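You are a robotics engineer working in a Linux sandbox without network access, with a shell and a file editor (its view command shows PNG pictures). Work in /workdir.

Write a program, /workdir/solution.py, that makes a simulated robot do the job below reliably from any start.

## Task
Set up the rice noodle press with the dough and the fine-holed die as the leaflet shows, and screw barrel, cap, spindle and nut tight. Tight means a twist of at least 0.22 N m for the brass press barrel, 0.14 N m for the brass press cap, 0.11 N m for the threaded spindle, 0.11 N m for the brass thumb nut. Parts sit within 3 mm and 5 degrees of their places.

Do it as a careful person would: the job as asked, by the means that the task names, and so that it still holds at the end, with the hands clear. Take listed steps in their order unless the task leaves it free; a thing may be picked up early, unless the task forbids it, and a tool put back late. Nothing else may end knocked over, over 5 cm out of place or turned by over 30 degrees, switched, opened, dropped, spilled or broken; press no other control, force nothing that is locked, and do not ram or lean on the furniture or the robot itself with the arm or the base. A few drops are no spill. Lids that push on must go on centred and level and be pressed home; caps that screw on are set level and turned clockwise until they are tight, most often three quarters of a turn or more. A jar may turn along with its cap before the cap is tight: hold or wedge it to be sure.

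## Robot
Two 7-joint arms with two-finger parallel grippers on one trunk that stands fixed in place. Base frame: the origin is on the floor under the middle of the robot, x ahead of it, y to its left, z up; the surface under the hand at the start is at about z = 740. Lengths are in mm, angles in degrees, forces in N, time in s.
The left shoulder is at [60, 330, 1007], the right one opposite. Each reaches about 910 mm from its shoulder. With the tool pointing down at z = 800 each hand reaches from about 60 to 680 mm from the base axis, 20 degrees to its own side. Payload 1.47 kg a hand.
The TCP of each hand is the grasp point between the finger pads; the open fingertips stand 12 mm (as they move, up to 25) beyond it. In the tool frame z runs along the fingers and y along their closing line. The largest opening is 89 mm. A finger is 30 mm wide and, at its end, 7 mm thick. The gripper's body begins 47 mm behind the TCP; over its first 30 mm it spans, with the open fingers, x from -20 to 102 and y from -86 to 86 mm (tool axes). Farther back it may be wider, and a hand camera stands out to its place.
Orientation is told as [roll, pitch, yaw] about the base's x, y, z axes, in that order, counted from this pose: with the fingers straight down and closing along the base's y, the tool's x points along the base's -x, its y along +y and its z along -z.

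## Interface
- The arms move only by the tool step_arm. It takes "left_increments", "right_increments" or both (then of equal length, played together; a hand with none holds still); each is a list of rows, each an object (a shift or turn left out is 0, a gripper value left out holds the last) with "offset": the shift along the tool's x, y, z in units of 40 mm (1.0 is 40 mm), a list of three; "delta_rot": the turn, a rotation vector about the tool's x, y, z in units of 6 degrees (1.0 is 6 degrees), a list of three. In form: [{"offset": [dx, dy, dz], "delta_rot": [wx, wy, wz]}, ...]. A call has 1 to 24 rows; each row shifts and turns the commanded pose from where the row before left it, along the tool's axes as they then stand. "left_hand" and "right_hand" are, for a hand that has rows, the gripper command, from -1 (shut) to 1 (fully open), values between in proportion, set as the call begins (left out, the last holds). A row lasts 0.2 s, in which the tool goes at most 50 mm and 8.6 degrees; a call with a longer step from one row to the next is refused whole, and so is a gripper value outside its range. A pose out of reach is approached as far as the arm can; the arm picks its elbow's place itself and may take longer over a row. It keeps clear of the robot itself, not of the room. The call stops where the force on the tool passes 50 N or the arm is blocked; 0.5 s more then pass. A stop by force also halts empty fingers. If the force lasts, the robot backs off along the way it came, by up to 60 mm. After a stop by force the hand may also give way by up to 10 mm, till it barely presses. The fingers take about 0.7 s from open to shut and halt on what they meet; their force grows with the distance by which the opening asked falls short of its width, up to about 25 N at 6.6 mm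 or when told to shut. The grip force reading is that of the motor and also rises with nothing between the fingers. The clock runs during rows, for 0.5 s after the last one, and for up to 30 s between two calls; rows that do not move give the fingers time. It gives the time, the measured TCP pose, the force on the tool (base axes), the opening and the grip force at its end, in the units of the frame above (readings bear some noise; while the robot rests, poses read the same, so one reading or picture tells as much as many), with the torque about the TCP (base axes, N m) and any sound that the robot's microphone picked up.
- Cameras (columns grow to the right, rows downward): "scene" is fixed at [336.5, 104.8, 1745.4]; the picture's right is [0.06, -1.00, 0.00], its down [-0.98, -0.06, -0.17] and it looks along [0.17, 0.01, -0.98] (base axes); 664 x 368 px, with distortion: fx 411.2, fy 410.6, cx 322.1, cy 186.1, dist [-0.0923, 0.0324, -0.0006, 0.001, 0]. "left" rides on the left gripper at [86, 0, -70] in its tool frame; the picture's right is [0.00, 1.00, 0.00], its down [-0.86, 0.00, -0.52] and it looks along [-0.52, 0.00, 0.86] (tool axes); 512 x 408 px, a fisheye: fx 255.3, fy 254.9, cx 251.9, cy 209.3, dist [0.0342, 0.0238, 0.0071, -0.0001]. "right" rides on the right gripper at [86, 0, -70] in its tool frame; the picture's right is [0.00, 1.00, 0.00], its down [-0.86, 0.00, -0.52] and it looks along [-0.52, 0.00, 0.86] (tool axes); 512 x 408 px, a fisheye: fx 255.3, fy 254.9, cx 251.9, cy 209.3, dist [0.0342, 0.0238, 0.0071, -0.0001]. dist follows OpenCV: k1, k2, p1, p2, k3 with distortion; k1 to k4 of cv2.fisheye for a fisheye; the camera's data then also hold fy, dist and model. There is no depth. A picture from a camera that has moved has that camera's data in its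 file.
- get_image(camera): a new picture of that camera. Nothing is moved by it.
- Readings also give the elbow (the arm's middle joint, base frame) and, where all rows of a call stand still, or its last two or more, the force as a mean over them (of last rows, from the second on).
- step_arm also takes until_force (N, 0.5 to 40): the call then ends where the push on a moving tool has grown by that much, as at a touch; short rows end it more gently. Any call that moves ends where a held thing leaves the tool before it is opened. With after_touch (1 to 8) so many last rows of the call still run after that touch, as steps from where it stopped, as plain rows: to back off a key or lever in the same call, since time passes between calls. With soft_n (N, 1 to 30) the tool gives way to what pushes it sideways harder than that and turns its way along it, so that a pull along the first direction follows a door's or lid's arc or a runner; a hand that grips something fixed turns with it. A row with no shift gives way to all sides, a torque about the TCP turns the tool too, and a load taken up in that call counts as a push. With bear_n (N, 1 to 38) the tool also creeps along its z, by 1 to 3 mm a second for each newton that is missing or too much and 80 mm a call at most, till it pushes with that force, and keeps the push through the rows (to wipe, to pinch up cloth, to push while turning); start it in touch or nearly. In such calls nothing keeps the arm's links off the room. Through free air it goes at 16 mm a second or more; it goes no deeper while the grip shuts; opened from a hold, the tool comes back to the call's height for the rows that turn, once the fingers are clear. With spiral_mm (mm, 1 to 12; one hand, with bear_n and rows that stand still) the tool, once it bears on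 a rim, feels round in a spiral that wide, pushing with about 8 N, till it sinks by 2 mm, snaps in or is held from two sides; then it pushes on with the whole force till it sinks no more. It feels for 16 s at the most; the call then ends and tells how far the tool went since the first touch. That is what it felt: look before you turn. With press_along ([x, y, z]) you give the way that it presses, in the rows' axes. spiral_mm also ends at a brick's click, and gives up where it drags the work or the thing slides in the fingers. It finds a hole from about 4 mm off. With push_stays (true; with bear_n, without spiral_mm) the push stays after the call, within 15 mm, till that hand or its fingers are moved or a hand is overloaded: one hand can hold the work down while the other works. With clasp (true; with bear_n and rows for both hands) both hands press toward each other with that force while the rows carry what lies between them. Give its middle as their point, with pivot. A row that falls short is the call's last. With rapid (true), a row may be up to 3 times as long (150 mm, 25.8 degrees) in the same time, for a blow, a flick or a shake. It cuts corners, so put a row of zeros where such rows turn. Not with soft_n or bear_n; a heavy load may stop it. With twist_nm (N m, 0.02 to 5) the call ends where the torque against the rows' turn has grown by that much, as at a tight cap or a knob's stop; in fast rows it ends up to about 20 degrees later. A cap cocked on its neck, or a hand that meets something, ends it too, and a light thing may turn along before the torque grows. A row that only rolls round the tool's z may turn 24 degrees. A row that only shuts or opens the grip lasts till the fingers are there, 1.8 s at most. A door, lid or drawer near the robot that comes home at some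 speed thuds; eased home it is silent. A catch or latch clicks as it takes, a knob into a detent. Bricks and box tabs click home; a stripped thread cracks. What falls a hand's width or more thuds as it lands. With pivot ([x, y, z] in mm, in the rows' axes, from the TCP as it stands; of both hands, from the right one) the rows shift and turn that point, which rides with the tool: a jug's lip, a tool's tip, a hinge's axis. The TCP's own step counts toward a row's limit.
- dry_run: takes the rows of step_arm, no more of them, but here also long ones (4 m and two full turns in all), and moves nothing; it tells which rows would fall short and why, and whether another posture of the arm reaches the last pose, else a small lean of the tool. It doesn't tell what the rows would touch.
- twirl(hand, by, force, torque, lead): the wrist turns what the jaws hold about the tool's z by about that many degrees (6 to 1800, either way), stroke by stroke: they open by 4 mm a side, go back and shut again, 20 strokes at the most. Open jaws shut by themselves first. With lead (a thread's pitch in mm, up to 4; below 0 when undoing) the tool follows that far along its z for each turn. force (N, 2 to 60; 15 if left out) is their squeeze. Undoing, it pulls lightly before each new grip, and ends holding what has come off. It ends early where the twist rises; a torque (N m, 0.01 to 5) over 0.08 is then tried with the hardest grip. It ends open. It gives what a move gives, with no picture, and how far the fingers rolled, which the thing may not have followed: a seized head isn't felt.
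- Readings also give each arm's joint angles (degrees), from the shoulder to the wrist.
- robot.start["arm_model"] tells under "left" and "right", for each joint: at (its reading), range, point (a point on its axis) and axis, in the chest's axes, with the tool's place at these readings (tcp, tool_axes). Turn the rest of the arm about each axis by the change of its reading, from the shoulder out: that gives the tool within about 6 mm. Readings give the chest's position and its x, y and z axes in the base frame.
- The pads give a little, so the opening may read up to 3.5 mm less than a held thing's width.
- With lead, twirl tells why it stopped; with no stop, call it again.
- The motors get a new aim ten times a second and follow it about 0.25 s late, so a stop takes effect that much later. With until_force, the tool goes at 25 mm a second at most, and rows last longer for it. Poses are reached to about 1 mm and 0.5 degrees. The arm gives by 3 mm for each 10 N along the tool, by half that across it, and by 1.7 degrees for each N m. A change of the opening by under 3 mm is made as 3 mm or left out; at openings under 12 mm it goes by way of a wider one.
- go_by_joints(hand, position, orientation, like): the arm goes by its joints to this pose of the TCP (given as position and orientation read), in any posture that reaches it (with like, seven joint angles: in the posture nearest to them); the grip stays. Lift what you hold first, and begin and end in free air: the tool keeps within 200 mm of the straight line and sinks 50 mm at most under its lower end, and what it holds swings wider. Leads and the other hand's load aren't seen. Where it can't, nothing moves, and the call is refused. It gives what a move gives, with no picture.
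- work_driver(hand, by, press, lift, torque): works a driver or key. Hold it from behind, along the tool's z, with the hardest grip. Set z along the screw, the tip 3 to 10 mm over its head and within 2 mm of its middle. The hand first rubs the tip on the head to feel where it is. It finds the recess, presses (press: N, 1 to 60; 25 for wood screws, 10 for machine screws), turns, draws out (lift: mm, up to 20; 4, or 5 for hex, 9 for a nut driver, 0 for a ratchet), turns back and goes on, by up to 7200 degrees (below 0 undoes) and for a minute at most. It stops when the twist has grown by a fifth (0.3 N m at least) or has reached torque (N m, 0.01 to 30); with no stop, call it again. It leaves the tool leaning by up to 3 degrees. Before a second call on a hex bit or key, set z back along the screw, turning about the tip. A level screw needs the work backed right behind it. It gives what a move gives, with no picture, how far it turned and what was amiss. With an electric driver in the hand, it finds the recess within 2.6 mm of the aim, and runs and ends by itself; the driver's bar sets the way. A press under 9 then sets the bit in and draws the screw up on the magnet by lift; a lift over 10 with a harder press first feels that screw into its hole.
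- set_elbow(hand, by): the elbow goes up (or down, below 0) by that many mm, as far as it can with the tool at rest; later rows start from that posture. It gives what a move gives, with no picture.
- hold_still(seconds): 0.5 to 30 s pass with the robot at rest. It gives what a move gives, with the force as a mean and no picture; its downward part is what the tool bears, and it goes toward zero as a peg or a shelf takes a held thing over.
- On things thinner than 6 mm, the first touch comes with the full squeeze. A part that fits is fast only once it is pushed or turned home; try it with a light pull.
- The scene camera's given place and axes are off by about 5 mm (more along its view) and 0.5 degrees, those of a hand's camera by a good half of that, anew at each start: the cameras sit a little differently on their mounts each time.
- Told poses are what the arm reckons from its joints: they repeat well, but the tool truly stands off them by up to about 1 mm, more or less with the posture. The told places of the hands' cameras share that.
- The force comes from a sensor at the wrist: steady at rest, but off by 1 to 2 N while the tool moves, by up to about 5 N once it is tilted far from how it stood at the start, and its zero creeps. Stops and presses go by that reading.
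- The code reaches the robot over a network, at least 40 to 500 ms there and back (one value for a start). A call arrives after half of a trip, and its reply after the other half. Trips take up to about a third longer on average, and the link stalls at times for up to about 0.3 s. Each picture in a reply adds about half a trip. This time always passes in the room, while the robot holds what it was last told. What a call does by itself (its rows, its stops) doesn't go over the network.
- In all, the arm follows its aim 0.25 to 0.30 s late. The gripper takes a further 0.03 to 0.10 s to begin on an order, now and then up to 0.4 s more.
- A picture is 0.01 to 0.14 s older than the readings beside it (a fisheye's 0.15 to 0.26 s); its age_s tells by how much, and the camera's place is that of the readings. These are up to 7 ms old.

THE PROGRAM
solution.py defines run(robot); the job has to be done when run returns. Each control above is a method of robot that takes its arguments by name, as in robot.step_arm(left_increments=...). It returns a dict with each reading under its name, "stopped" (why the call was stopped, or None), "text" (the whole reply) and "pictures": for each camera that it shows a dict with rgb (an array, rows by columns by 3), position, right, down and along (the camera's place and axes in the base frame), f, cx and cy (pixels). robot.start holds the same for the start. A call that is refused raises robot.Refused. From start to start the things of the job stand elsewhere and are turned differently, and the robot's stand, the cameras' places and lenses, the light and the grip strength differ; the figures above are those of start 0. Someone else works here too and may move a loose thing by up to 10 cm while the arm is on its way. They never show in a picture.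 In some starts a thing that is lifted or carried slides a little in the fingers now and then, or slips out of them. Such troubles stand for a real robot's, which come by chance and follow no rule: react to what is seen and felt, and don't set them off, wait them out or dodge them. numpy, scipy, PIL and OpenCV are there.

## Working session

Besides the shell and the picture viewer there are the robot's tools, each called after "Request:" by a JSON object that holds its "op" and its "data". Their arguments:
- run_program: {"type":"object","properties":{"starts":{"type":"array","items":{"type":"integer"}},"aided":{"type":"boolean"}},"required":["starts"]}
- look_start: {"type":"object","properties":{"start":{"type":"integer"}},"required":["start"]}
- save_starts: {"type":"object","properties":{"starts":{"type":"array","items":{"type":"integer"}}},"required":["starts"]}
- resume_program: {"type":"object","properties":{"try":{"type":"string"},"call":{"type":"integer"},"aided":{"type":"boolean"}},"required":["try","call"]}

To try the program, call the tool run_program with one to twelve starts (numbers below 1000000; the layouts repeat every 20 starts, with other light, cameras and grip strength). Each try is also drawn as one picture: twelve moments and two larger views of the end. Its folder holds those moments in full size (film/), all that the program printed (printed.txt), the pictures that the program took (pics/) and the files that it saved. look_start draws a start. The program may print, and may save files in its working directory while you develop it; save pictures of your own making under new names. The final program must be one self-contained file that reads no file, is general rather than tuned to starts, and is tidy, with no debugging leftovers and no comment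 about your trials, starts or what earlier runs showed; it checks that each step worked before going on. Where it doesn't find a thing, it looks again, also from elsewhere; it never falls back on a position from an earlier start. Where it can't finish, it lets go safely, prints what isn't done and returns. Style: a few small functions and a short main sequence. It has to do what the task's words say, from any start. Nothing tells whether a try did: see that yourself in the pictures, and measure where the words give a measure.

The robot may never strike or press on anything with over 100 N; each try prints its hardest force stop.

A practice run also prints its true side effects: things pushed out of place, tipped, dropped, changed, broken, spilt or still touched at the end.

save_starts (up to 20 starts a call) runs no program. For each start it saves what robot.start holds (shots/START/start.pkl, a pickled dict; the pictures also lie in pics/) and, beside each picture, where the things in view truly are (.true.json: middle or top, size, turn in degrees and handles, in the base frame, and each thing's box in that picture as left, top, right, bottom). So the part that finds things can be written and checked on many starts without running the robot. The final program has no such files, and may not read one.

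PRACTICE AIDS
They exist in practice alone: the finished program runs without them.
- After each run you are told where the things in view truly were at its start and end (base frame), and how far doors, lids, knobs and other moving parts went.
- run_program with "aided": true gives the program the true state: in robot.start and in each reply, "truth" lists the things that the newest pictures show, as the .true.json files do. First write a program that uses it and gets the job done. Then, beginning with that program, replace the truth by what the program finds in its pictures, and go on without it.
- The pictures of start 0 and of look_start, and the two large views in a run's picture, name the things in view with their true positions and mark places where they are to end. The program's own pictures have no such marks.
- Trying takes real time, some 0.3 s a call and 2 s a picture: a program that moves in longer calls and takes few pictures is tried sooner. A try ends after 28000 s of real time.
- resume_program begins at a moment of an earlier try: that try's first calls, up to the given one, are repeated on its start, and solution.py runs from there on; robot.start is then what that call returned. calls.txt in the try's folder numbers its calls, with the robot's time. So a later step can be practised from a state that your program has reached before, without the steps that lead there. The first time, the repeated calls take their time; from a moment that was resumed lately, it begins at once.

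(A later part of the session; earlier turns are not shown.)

View /workdir/tmp/s143.png

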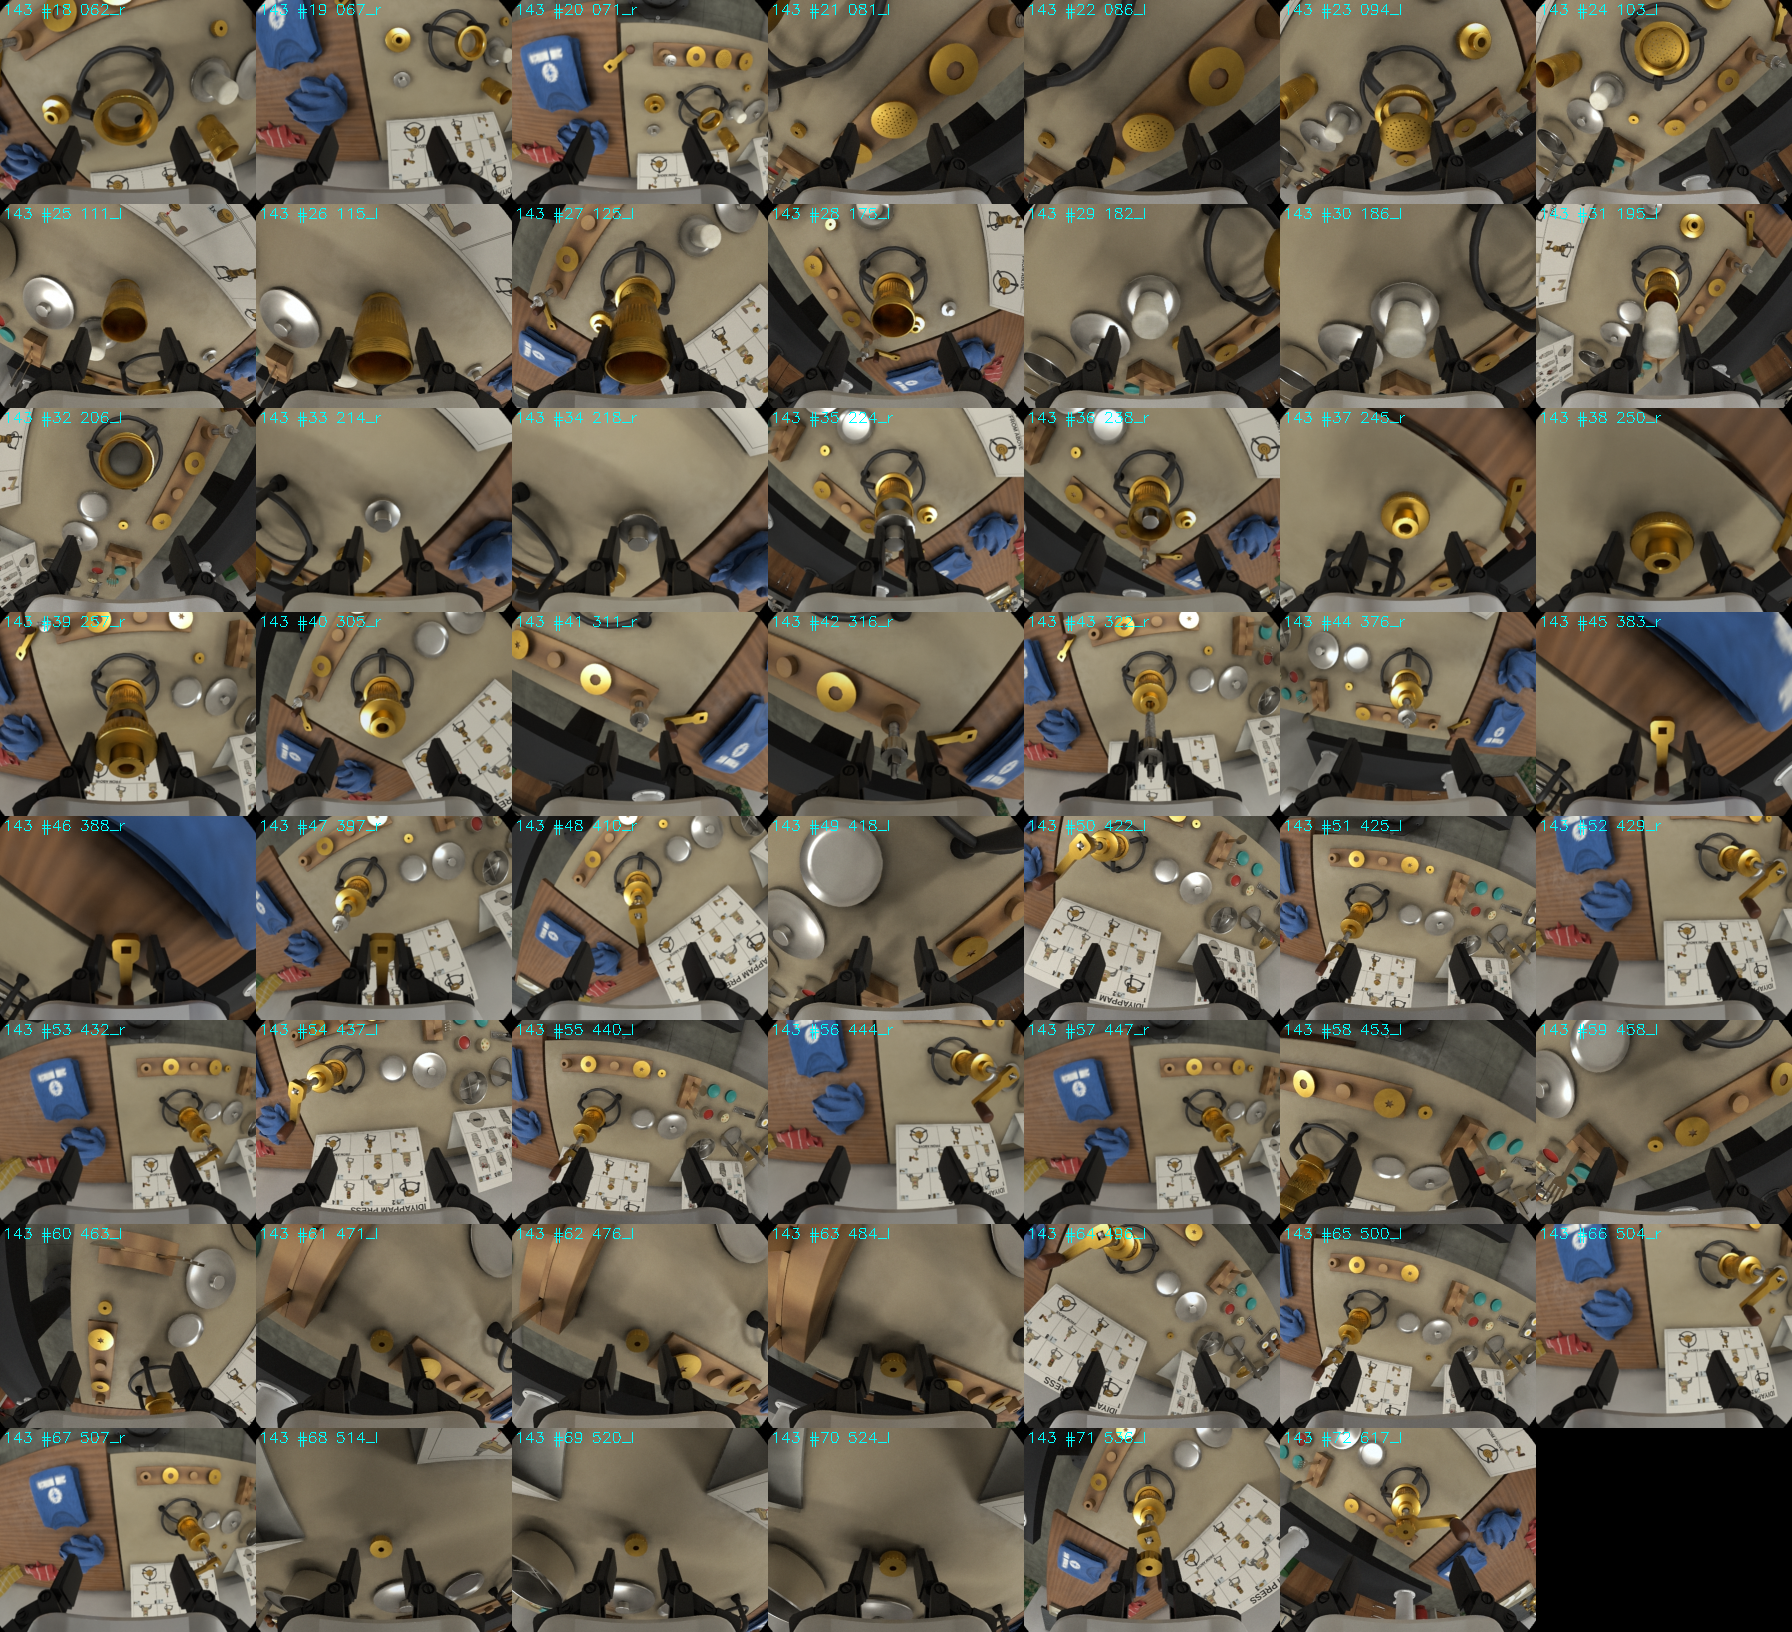

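View /workdir/tmp/s147.png

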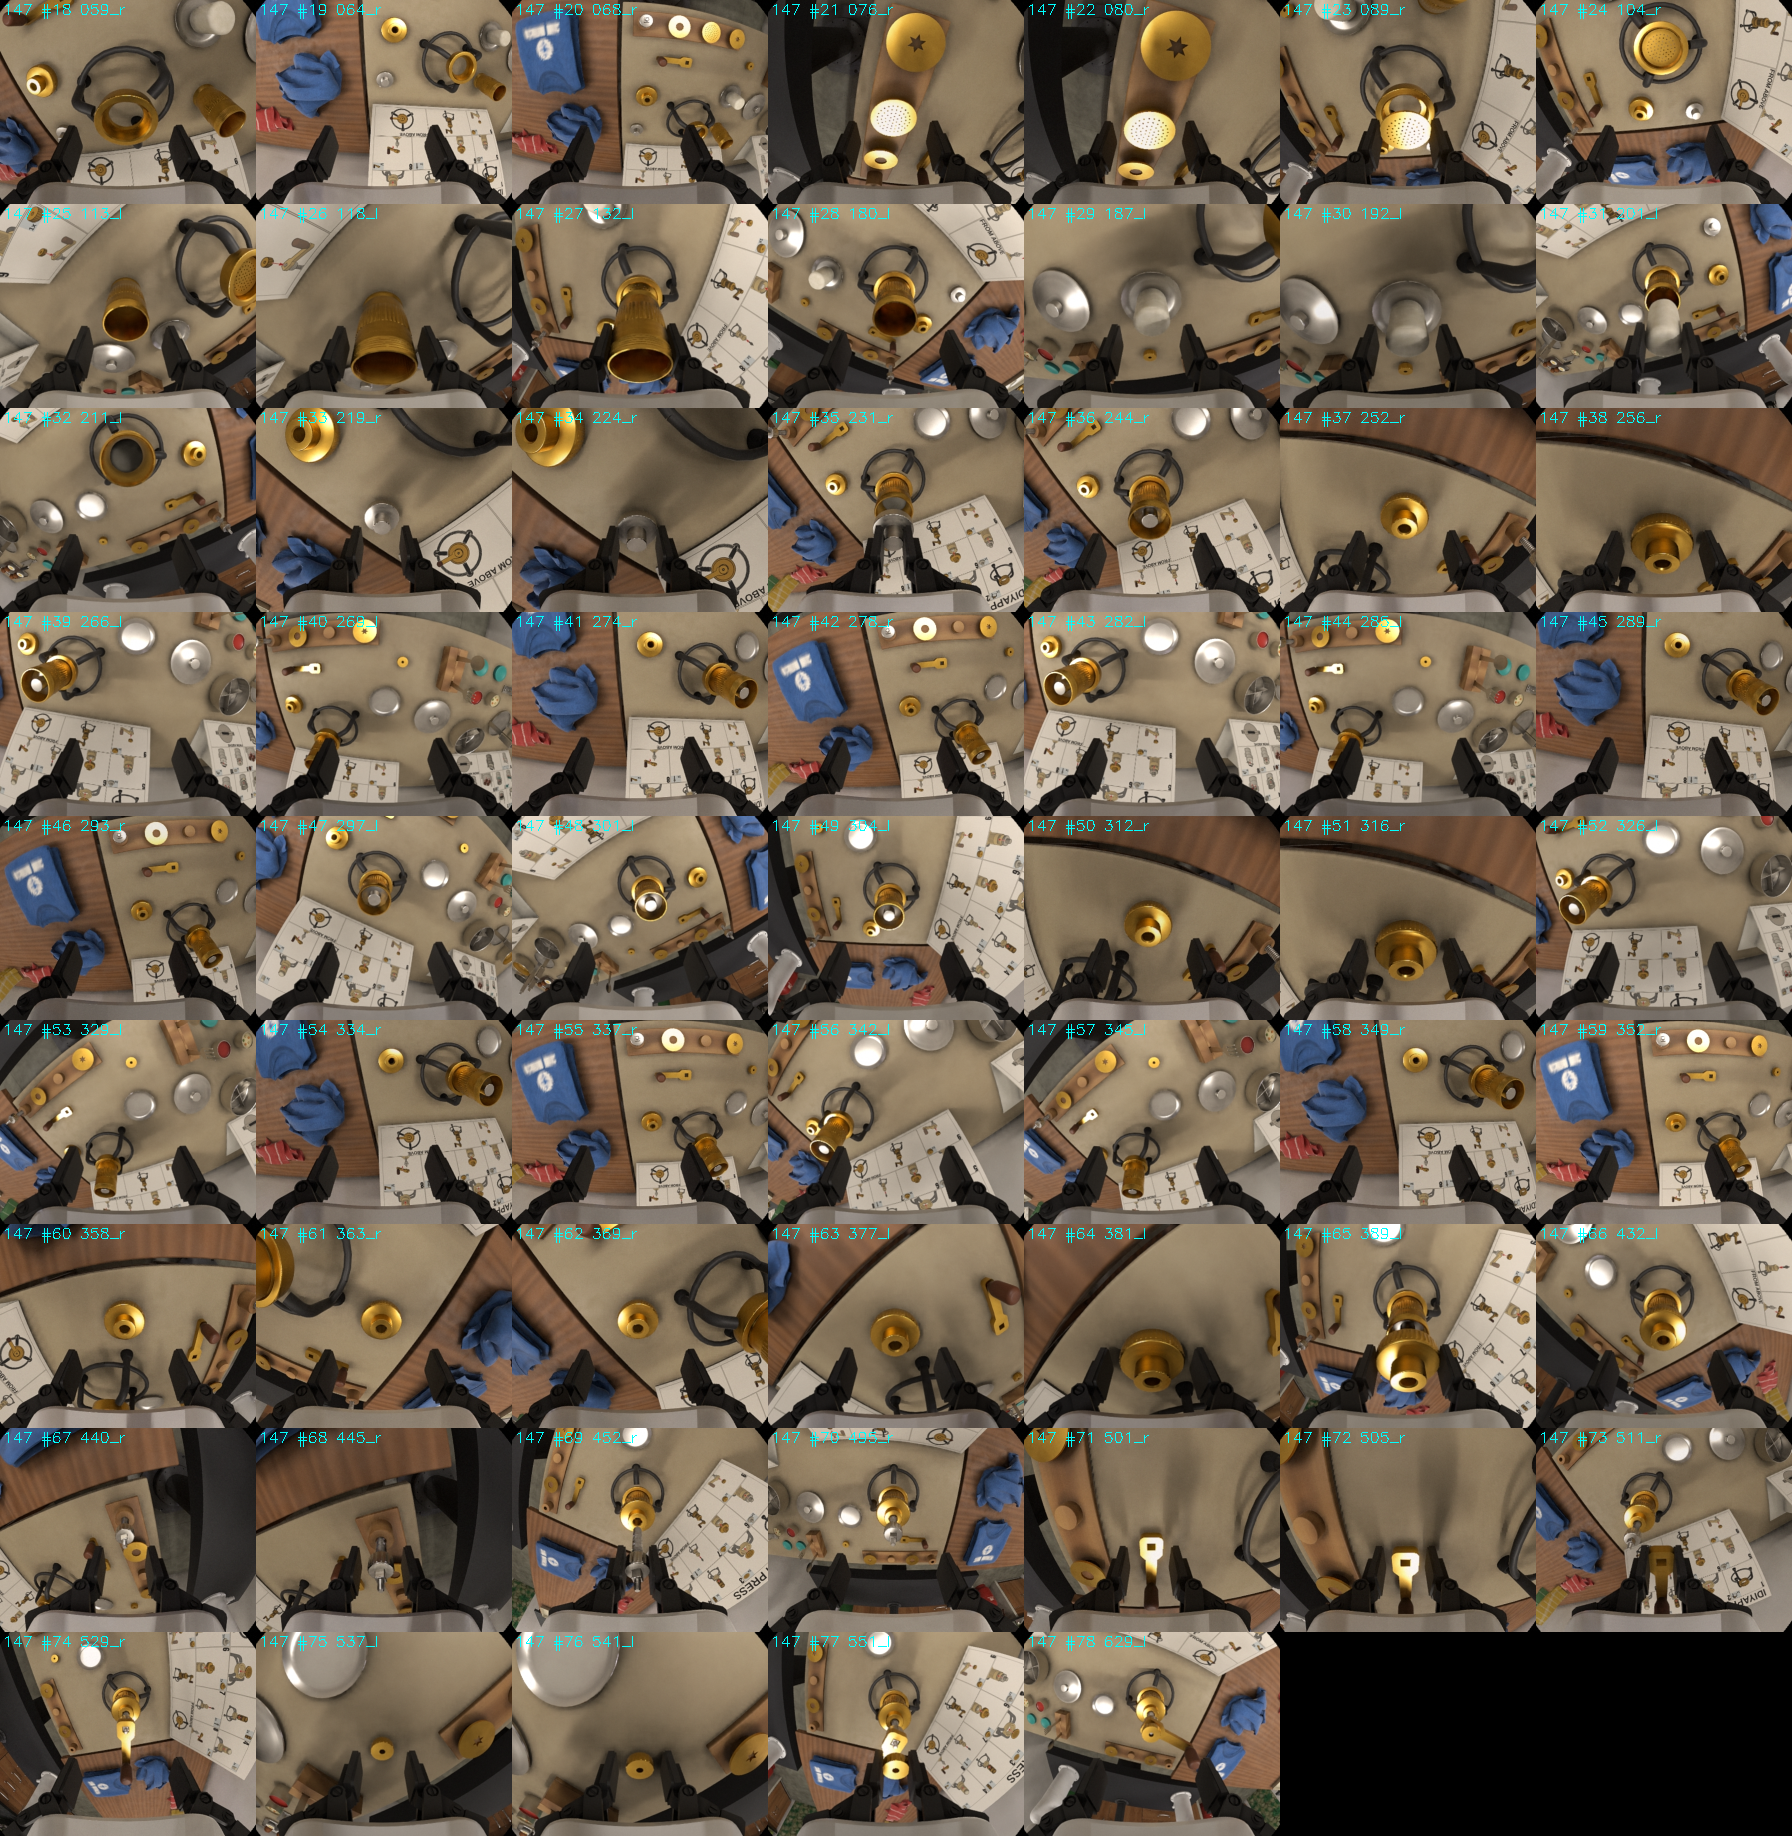

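```bash
cd /workdir; ls runs/039_start147; python - <<'E'
L=[l.split() for l in open('runs/039_start147/calls.txt')]
n=2
for l in L:
    if l[3]=='get_image': n+=1
    if 36<=n<=39 or 50<=n<=52 or 63<=n<=65: print(n,' '.join(l))
E
cat tmp/replay.py
```

```text
calls.txt
film
film.png
pics
printed.txt
solution.py
36 210 287.9 s get_image
36 211 288.9 s set_elbow
36 212 289.8 s set_elbow
36 213 295.3 s step_arm
36 214 296.6 s step_arm
36 215 303.3 s step_arm
36 216 304.1 s step_arm
37 217 304.2 s get_image
37 218 305.5 s step_arm
37 219 308.3 s step_arm
37 220 309.2 s step_arm
38 221 309.3 s get_image
38 222 310.2 s step_arm
38 223 311.2 s step_arm
38 224 312.8 s step_arm
38 225 314.4 s step_arm
38 226 315.5 s step_arm
38 227 318.1 s step_arm
38 228 323.6 s step_arm
38 229 324.4 s step_arm
39 230 324.5 s get_image
39 231 326.2 s step_arm
39 232 327.0 s step_arm
50 272 408.9 s get_image
50 273 410.0 s step_arm
50 274 412.7 s step_arm
50 275 413.5 s step_arm
51 276 413.6 s get_image
51 277 414.5 s step_arm
51 278 416.3 s step_arm
51 279 417.9 s step_arm
51 280 419.1 s step_arm
51 281 422.5 s step_arm
51 282 427.9 s step_arm
51 283 431.6 s step_arm
51 284 432.4 s step_arm
52 285 432.5 s get_image
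52 286 434.4 s step_arm
52 287 435.3 s step_arm
63 333 550.5 s get_image
63 334 551.6 s step_arm
63 335 554.4 s step_arm
63 336 555.2 s step_arm
64 337 555.3 s get_image
64 338 556.2 s step_arm
64 339 557.8 s step_arm
64 340 560.5 s step_arm
64 341 565.9 s step_arm
64 342 568.1 s step_arm
64 343 569.0 s step_arm
65 344 569.0 s get_image
65 345 570.2 s step_arm
65 346 571.2 s step_arm
65 347 572.3 s step_arm
65 348 573.3 s step_arm
65 349 574.4 s step_arm
65 350 576.4 s step_arm
65 351 579.9 s step_arm
65 352 580.9 s step_arm
65 353 584.0 s step_arm
65 354 584.8 s step_arm
65 355 586.0 s step_arm
65 356 587.1 s step_arm
65 357 588.7 s step_arm
65 358 592.2 s step_arm
65 359 593.2 s step_arm
65 360 596.5 s step_arm
65 361 597.3 s step_arm
65 362 598.3 s step_arm
65 363 599.4 s step_arm
65 364 601.0 s step_arm
65 365 604.5 s step_arm
65 366 605.5 s step_arm
65 367 608.6 s step_arm
65 368 609.4 s step_arm
65 369 611.0 s step_arm
65 370 613.3 s step_arm
65 371 614.3 s step_arm
65 372 616.5 s step_arm
65 373 617.3 s step_arm
65 374 618.9 s step_arm
65 375 621.5 s step_arm
65 376 622.3 s step_arm
65 377 623.2 s step_arm
65 378 624.0 s step_arm
65 379 624.9 s step_arm
65 380 625.7 s step_arm
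65 381 626.8 s step_arm
65 382 627.8 s step_arm
65 383 628.6 s step_arm
65 384 629.5 s step_arm
import sys,pickle,cv2,glob,json,os,numpy as np
sys.path.insert(0,'dev'); from main import *
np.set_printoptions(precision=2,suppress=True,linewidth=200)
class Run:
    def __init__(s,name,press):
        s.F=sorted(glob.glob(f'runs/{name}/pics/*.png')); s.mount={'left':STILL,'right':STILL}; s.white={'left':np.ones(3),'right':np.ones(3)}
        s.name=name; s.press=np.array([*press,0.])
    def calib(s,first):
        c=f'tmp/cal_{s.name}.pkl'
        if os.path.exists(c): s.mount,s.white=pickle.load(open(c,'rb')); return s
        for h,i in zip(('left','right'),first):
            s.white[h]=np.median(s.view(i).picture['rgb'][:260],(0,1))/TABLE_TINT
            s.mount[h],m=solve_mount([s.view(i+k) for k in range(6)],s.press); print(h,s.mount[h],m)
        pickle.dump((s.mount,s.white),open(c,'wb')); return s
    def view(s,i,w=89):
        f=s.F[i]; h=f[:-4].split('_')[-1]; p=json.load(open(f[:-4]+'.json')); p['rgb']=cv2.imread(f)[...,::-1].copy()
        A=np.array([p['right'],p['down'],p['along']]); R=Rotation.from_matrix(A.T@CAMERA_AXES).as_matrix()
        return View(p,Pose(p['position']-TABLE-R@CAMERA_AT,R),w,s.mount[h],s.white[h])
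def crop(v,c,n=90,size=240):
    s=v.pixels(np.array(c,float)[None])[0]; im=(v.picture['rgb']*(0.5+0.5*v.seen[...,None])).astype(np.uint8)
    return cv2.resize(cv2.getRectSubPix(im,(n,n),(s.real,s.imag))[...,::-1],(size,size),interpolation=cv2.INTER_CUBIC)
```

View /workdir/tmp/s136.png

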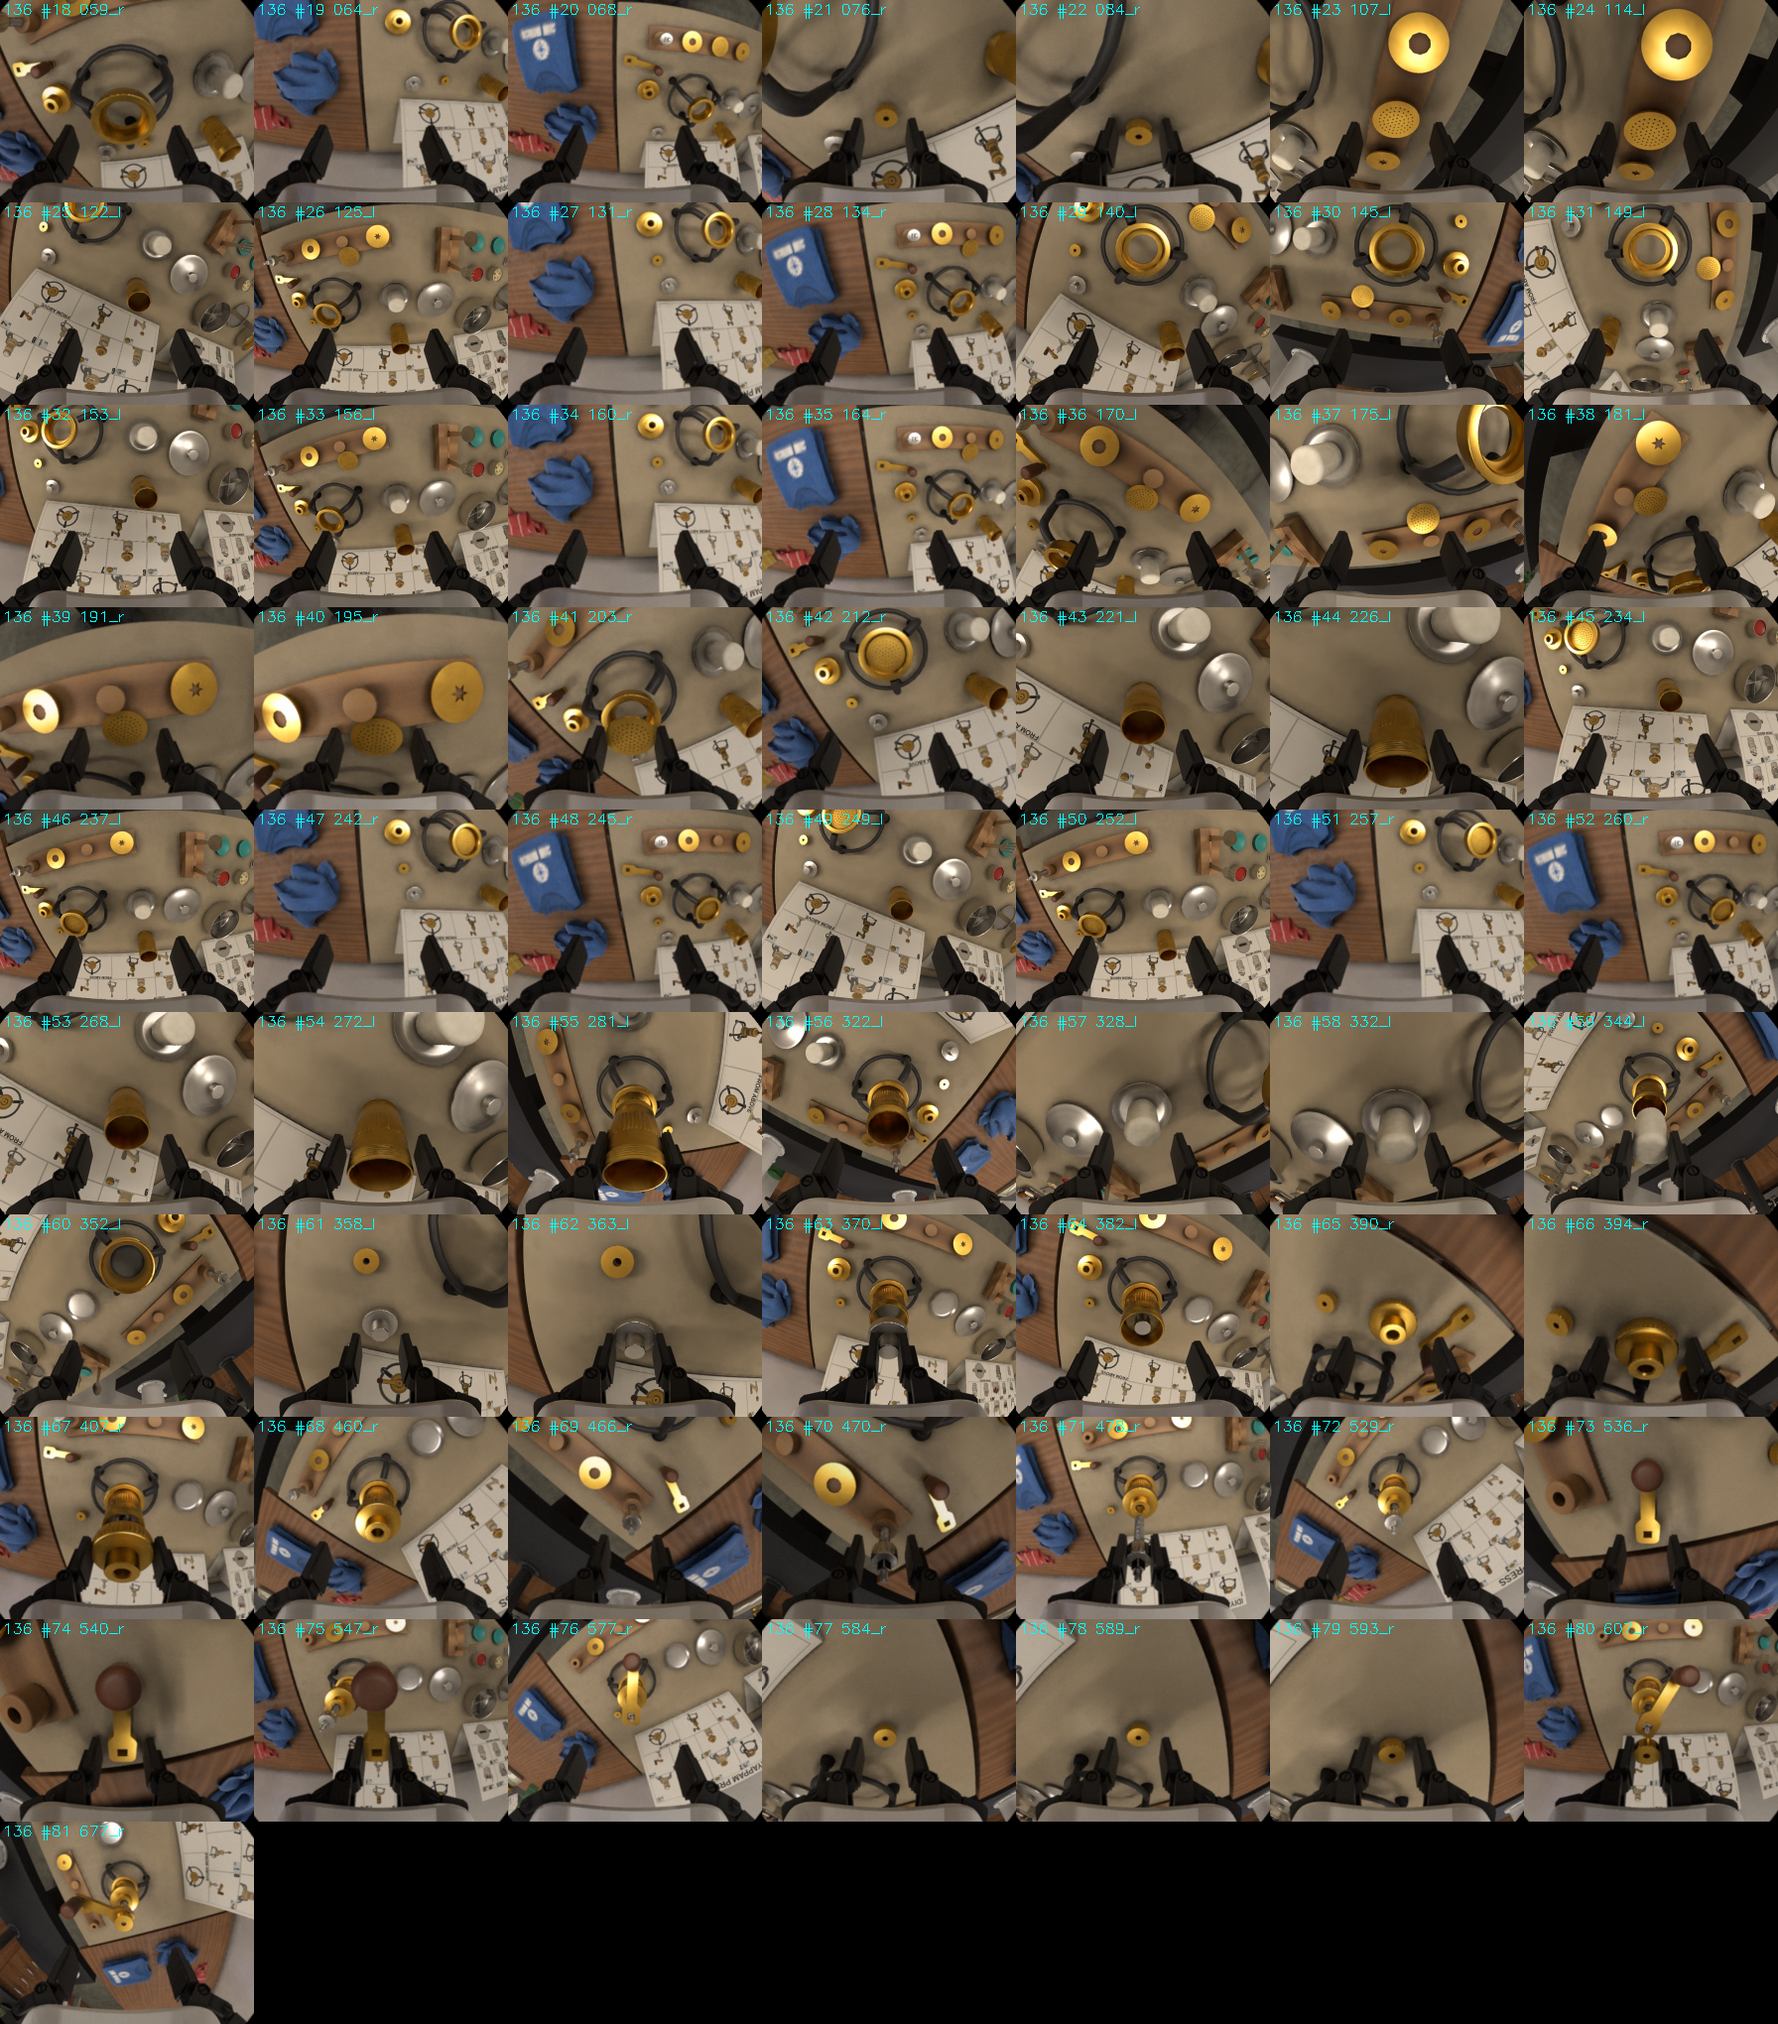

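View /workdir/tmp/s148.png

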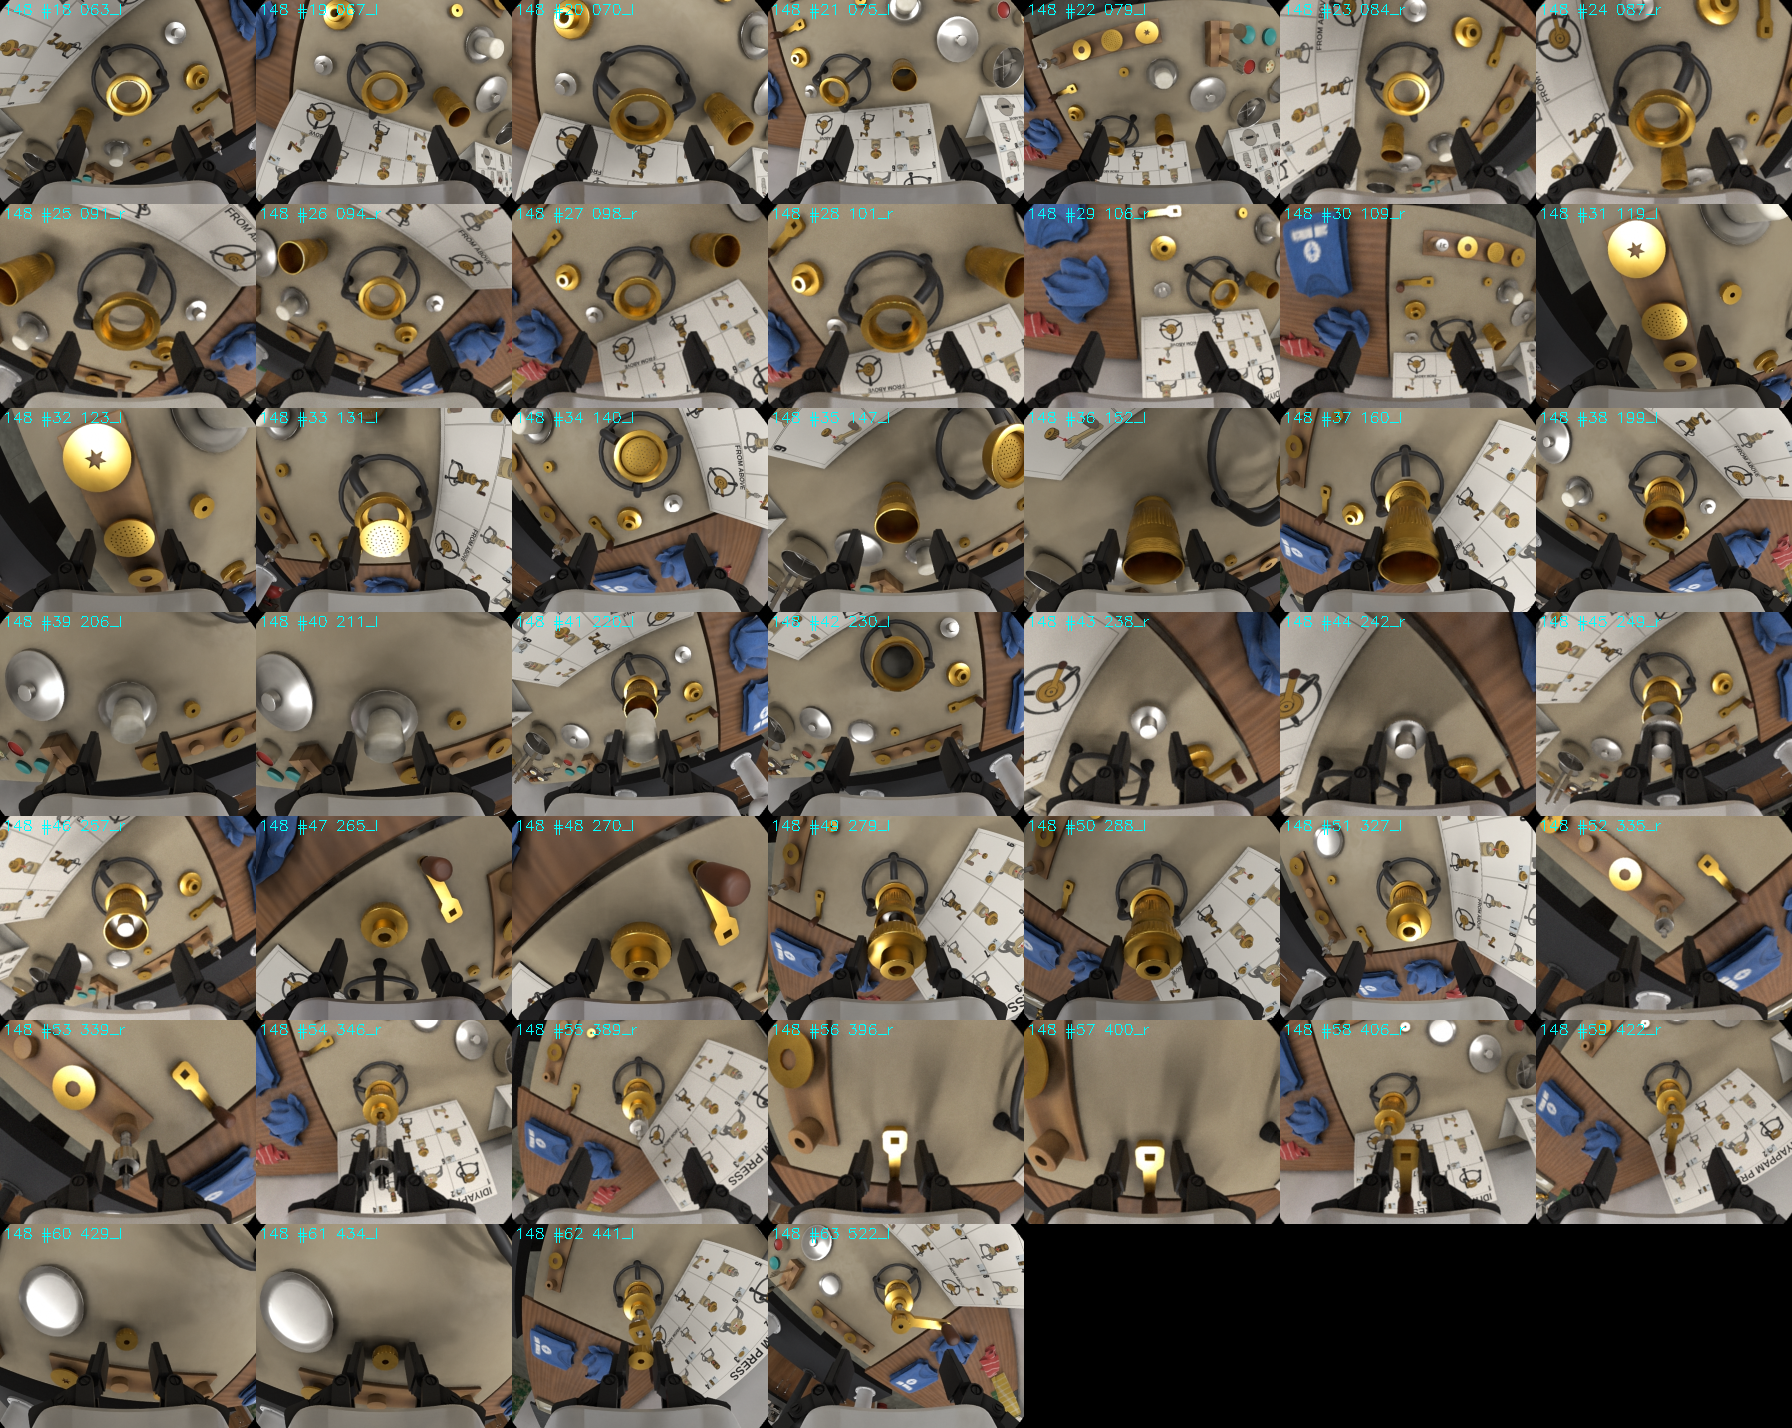

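```bash
cd /workdir; python - <<'E'
L=[l.split() for l in open('runs/039_start136/calls.txt')]
n=2
for l in L:
    if l[3]=='get_image': n+=1
    if n in (24,44): print(n,' '.join(l))
E
cat > solution.py <<'E'
def run(robot):
    print(robot.start["text"][:900])
E
```

```text
24 93 143.9 s get_image
24 94 144.9 s step_arm
24 95 146.0 s step_arm
24 96 147.8 s step_arm
24 97 149.4 s step_arm
24 98 152.2 s step_arm
24 99 153.1 s step_arm
44 192 305.6 s get_image
44 193 306.5 s step_arm
44 194 307.6 s step_arm
44 195 308.7 s step_arm
44 196 310.5 s step_arm
44 197 312.1 s step_arm
44 198 313.6 s step_arm
44 199 314.4 s step_arm
```

Request:
{"op": "resume_program", "data": {"try": "039_start147", "call": 225}}

```text
start 147: the program ran to its end; ended at 314 s after 0 calls; force stops 0; side effects: none; picture: runs/040_start147/film.png
truly, at the start (base frame, mm): three-legged press stand middle [573.0, 18.0, 787.0], turned -90.0 degrees; fine-holed die middle [314.0, 21.0, 763.0], turned 91.0 degrees; rice dough roll middle [487.0, 161.0, 771.0], turned 96.0 degrees; steel piston middle [629.0, -142.0, 755.0], turned -164.0 degrees; press crank middle [399.0, -58.0, 765.0], turned -91.0 degrees; brass press barrel middle [625.0, 161.0, 785.0], turned 130.0 degrees; brass press cap middle [503.0, -120.0, 757.0], turned 120.0 degrees; threaded spindle middle [316.0, -140.0, 796.0], turned 91.0 degrees; brass thumb nut middle [375.0, 193.0, 747.0], turned 112.0 degrees; tiffin spoon middle [342.0, 318.0, 811.0], turned -90.0 degrees; tiffin fork middle [406.0, 318.0, 811.0], turned -90.0 degrees; star die middle [312.0, 103.0, 763.0], turned 91.0 degrees; wide-holed die middle [315.0, -61.0, 763.0], turned 91.0 degrees; small steel saucer middle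 [487.0, 161.0, 745.0], turned 96.0 degrees; wooden cutlery block middle [374.0, 320.0, 758.0], turned -90.0 degrees; wooden die board middle [314.0, -15.0, 758.0], turned -89.0 degrees
truly, at the end (base frame, mm): three-legged press stand middle [573.0, 18.0, 787.0], turned -90.0 degrees; fine-holed die middle [569.0, 18.0, 821.0], turned 71.0 degrees; rice dough roll middle [569.0, 18.0, 850.0], turned 83.0 degrees; steel piston middle [569.0, 18.0, 893.0], turned -146.0 degrees; press crank middle [399.0, -58.0, 765.0], turned -91.0 degrees; brass press barrel middle [569.0, 18.0, 868.0], turned -95.0 degrees; brass press cap middle [508.0, -119.0, 757.0], turned 120.0 degrees; threaded spindle middle [316.0, -140.0, 796.0], turned 91.0 degrees; brass thumb nut middle [375.0, 193.0, 747.0], turned 112.0 degrees; wide-holed die middle [315.0, -61.0, 763.0], turned 91.0 degrees; wooden die board middle [314.0, -15.0, 758.0], turned -89.0 degrees; tiffin fork middle [406.0, 318.0, 811.0], turned -90.0 degrees; tiffin spoon middle [342.0, 318.0, 811.0], turned -90.0 degrees; blue t-shirt middle [634.0, -358.0, 768.0], its own corners (two of the hem, then the upper outer ends) [[571.0, -340.0, 742.0], [600.0, -427.0, 742.0], [630.0, -454.0, 741.0], [590.0, -276.0, 741.0]], the middle of its top edge [734.0, -379.0, 742.0], 20% lying open; folded blue t-shirt middle [389.0, -387.0, 771.0], turned -89.0 degrees; folded blue t-shirt middle [399.0, -383.0, 750.0], turned -91.0 degrees
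time: 314.4
left_position: [398.3, 450.5, 1088.7]
left_orientation: [0.3, 0.0, -155.0]
left_contact_force: [-0.1, -0.4, 0.3]
left_ft_torque: [0.06, 0.0, 0.01]
left_grip_width: 88.8
left_gripper_force: 0.0
left_joint angles: [-2.2, -23.8, -13.8, 119.4, -5.2, 83.8, 10.7]
left_elbow: [-12.0, 340.1, 1295.9]
right_position: [503.7, -120.3, 914.0]
right_orientation: [-0.3, -0.2, 105.0]
right_contact_force: [0.0, -0.1, -0.2]
right_ft_torque: [0.01, -0.01, 0.01]
right_grip_width: 0.0
right_gripper_force: 18.7
right_joint angles: [33.1, 7.0, -8.1, 117.7, 1.4, 54.9, 99.2]
right_elbow: [137.1, -289.0, 1291.0]
right joints allow a turn about the tool's z of: [70.0, -270.0]
chest position: [-0.2, -0.1, 1006.9]
chest axes: [[1.0, -0.0001, 0.0001], [0.0001, 1.0, 0.0], [-0.0001, 0.0, 1.0]]
stopped in row 5 (right hand): the held thing left the tool; the commanded pose is now the measured one
```

Request:
{"op": "resume_program", "data": {"try": "039_start147", "call": 279}}

```text
start 147: the program ran to its end; ended at 418 s after 0 calls; force stops 0; side effects: press top is still touched; picture: runs/041_start147/film.png
truly, at the start (base frame, mm): three-legged press stand middle [573.0, 18.0, 787.0], turned -90.0 degrees; fine-holed die middle [314.0, 21.0, 763.0], turned 91.0 degrees; rice dough roll middle [487.0, 161.0, 771.0], turned 96.0 degrees; steel piston middle [629.0, -142.0, 755.0], turned -164.0 degrees; press crank middle [399.0, -58.0, 765.0], turned -91.0 degrees; brass press barrel middle [625.0, 161.0, 785.0], turned 130.0 degrees; brass press cap middle [503.0, -120.0, 757.0], turned 120.0 degrees; threaded spindle middle [316.0, -140.0, 796.0], turned 91.0 degrees; brass thumb nut middle [375.0, 193.0, 747.0], turned 112.0 degrees; tiffin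 spoon middle [342.0, 318.0, 811.0], turned -90.0 degrees; tiffin fork middle [406.0, 318.0, 811.0], turned -90.0 degrees; star die middle [312.0, 103.0, 763.0], turned 91.0 degrees; wide-holed die middle [315.0, -61.0, 763.0], turned 91.0 degrees; small steel saucer middle [487.0, 161.0, 745.0], turned 96.0 degrees; wooden cutlery block middle [374.0, 320.0, 758.0], turned -90.0 degrees; wooden die board middle [314.0, -15.0, 758.0], turned -89.0 degrees
truly, at the end (base frame, mm): three-legged press stand middle [573.0, 18.0, 787.0], turned -90.0 degrees; steel piston middle [569.0, 18.0, 893.0], turned -146.0 degrees; press crank middle [399.0, -58.0, 765.0], turned -91.0 degrees; brass press barrel middle [569.0, 18.0, 868.0], turned -95.0 degrees; brass press cap middle [506.0, -119.0, 955.0], turned 120.0 degrees; threaded spindle middle [316.0, -140.0, 796.0], turned 91.0 degrees; brass thumb nut middle [375.0, 193.0, 747.0], turned 112.0 degrees; wide-holed die middle [315.0, -61.0, 763.0], turned 91.0 degrees; tiffin fork middle [406.0, 318.0, 811.0], turned -90.0 degrees; wooden die board middle [314.0, -15.0, 758.0], turned -89.0 degrees; tiffin spoon middle [342.0, 318.0, 811.0], turned -90.0 degrees; blue t-shirt middle [634.0, -358.0, 768.0], its own corners (two of the hem, then the upper outer ends) [[571.0, -340.0, 742.0], [600.0, -427.0, 742.0], [630.0, -454.0, 741.0], [590.0, -276.0, 741.0]], the middle of its top edge [734.0, -379.0, 742.0], 20% lying open; sauce cup middle [434.0, 422.0, 755.0], turned 90.0 degrees; stew cup middle [434.0, 508.0, 755.0], turned 90.0 degrees; teal cup lid middle [349.0, 422.0, 746.0], turned 90.0 degrees; folded blue t-shirt middle [389.0, -387.0, 771.0], turned -89.0 degrees
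time: 418.1
left_position: [399.5, 449.7, 1090.3]
left_orientation: [0.0, -0.2, -39.2]
left_contact_force: [0.5, -0.7, 0.3]
left_ft_torque: [0.11, 0.08, 0.0]
left_grip_width: 88.8
left_gripper_force: 0.0
left_joint angles: [31.4, -31.1, -37.6, 118.3, -18.2, 87.2, 139.7]
left_elbow: [-22.0, 418.1, 1278.9]
right_position: [506.2, -119.0, 961.6]
right_orientation: [0.2, 0.0, 105.2]
right_contact_force: [0.8, 0.0, -2.0]
right_ft_torque: [0.0, 0.11, 0.0]
right_grip_width: 60.4
right_gripper_force: 23.2
right_joint angles: [12.7, 5.2, 13.1, 111.8, -1.3, 63.4, 101.1]
right_elbow: [133.1, -301.0, 1294.0]
right joints allow a turn about the tool's z of: [70.0, -280.0]
chest position: [-0.1, -0.1, 1006.9]
chest axes: [[1.0, 0.0, -0.0001], [0.0, 1.0, 0.0], [0.0001, 0.0, 1.0]]
```

Request:
{"op": "resume_program", "data": {"try": "039_start136", "call": 97}}

```text
start 136: the program ran to its end; ended at 149 s after 0 calls; force stops 0; side effects: none; picture: runs/042_start136/film.png
truly, at the start (base frame, mm): three-legged press stand middle [500.0, 21.0, 787.0], turned -94.0 degrees; fine-holed die middle [342.0, 70.0, 763.0], turned 92.0 degrees; rice dough roll middle [502.0, 186.0, 771.0], turned 85.0 degrees; steel piston middle [642.0, -55.0, 755.0], turned -134.0 degrees; press crank middle [414.0, -126.0, 765.0], turned 77.0 degrees; brass press barrel middle [625.0, 194.0, 785.0], turned 26.0 degrees; brass press cap middle [485.0, -105.0, 757.0], turned 90.0 degrees; threaded spindle middle [347.0, -91.0, 796.0], turned 92.0 degrees; brass thumb nut middle [627.0, 36.0, 747.0], turned -15.0 degrees; tiffin fork middle [406.0, 318.0, 811.0], turned -90.0 degrees; tiffin spoon middle [342.0, 318.0, 811.0], turned -90.0 degrees; small steel saucer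 middle [502.0, 186.0, 745.0], turned 85.0 degrees; wooden cutlery block middle [374.0, 320.0, 758.0], turned -90.0 degrees; tiffin carrier lid middle [524.0, 310.0, 754.0], turned 90.0 degrees; star die middle [340.0, 152.0, 763.0], turned 92.0 degrees; sauce cup middle [434.0, 422.0, 755.0], turned 90.0 degrees
truly, at the end (base frame, mm): three-legged press stand middle [500.0, 21.0, 787.0], turned -94.0 degrees; fine-holed die middle [379.0, 78.0, 751.0], turned 106.0 degrees; rice dough roll middle [502.0, 186.0, 771.0], turned 85.0 degrees; steel piston middle [642.0, -55.0, 755.0], turned -134.0 degrees; press crank middle [414.0, -126.0, 765.0], turned 77.0 degrees; brass press barrel middle [625.0, 194.0, 785.0], turned 26.0 degrees; brass press cap middle [485.0, -105.0, 757.0], turned 90.0 degrees; threaded spindle middle [347.0, -91.0, 796.0], turned 92.0 degrees; brass thumb nut middle [571.0, -89.0, 747.0], turned 165.0 degrees; star die middle [340.0, 152.0, 763.0], turned 92.0 degrees; wide-holed die middle [344.0, -12.0, 763.0], turned 92.0 degrees; wooden die board middle [343.0, 34.0, 758.0], turned -88.0 degrees; tiffin spoon middle [342.0, 318.0, 811.0], turned -90.0 degrees; small steel saucer middle [502.0, 186.0, 745.0], turned 85.0 degrees; tiffin fork middle [406.0, 318.0, 811.0], turned -90.0 degrees; wooden cutlery block middle [374.0, 320.0, 758.0], turned -90.0 degrees
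time: 149.4
left_position: [341.3, 70.6, 926.1]
left_orientation: [0.2, 0.3, 104.9]
left_contact_force: [-0.3, 0.4, -0.2]
left_ft_torque: [-0.04, -0.06, 0.0]
left_grip_width: 7.6
left_gripper_force: 3.7
left_joint angles: [-7.5, -20.7, 47.2, 138.0, 18.2, 57.6, -47.3]
left_elbow: [-4.0, 282.9, 1294.3]
right_position: [401.2, -449.3, 1092.2]
right_orientation: [0.2, 0.1, 105.3]
right_contact_force: [0.0, 0.2, -0.2]
right_ft_torque: [-0.02, 0.01, 0.01]
right_grip_width: 43.2
right_gripper_force: 0.1
right_joint angles: [4.4, -23.8, -18.3, 118.2, -7.5, 84.7, 63.0]
right_elbow: [-10.9, -351.9, 1295.0]
left joints allow a turn about the tool's z of: [140.0, -260.0]
chest position: [-0.0, 0.1, 1007.0]
chest axes: [[1.0, 0.0, 0.0], [0.0, 1.0, 0.0], [0.0, 0.0, 1.0]]
heard: thud
stopped in row 4 (left hand): the held thing left the tool; the commanded pose is now the measured one
```

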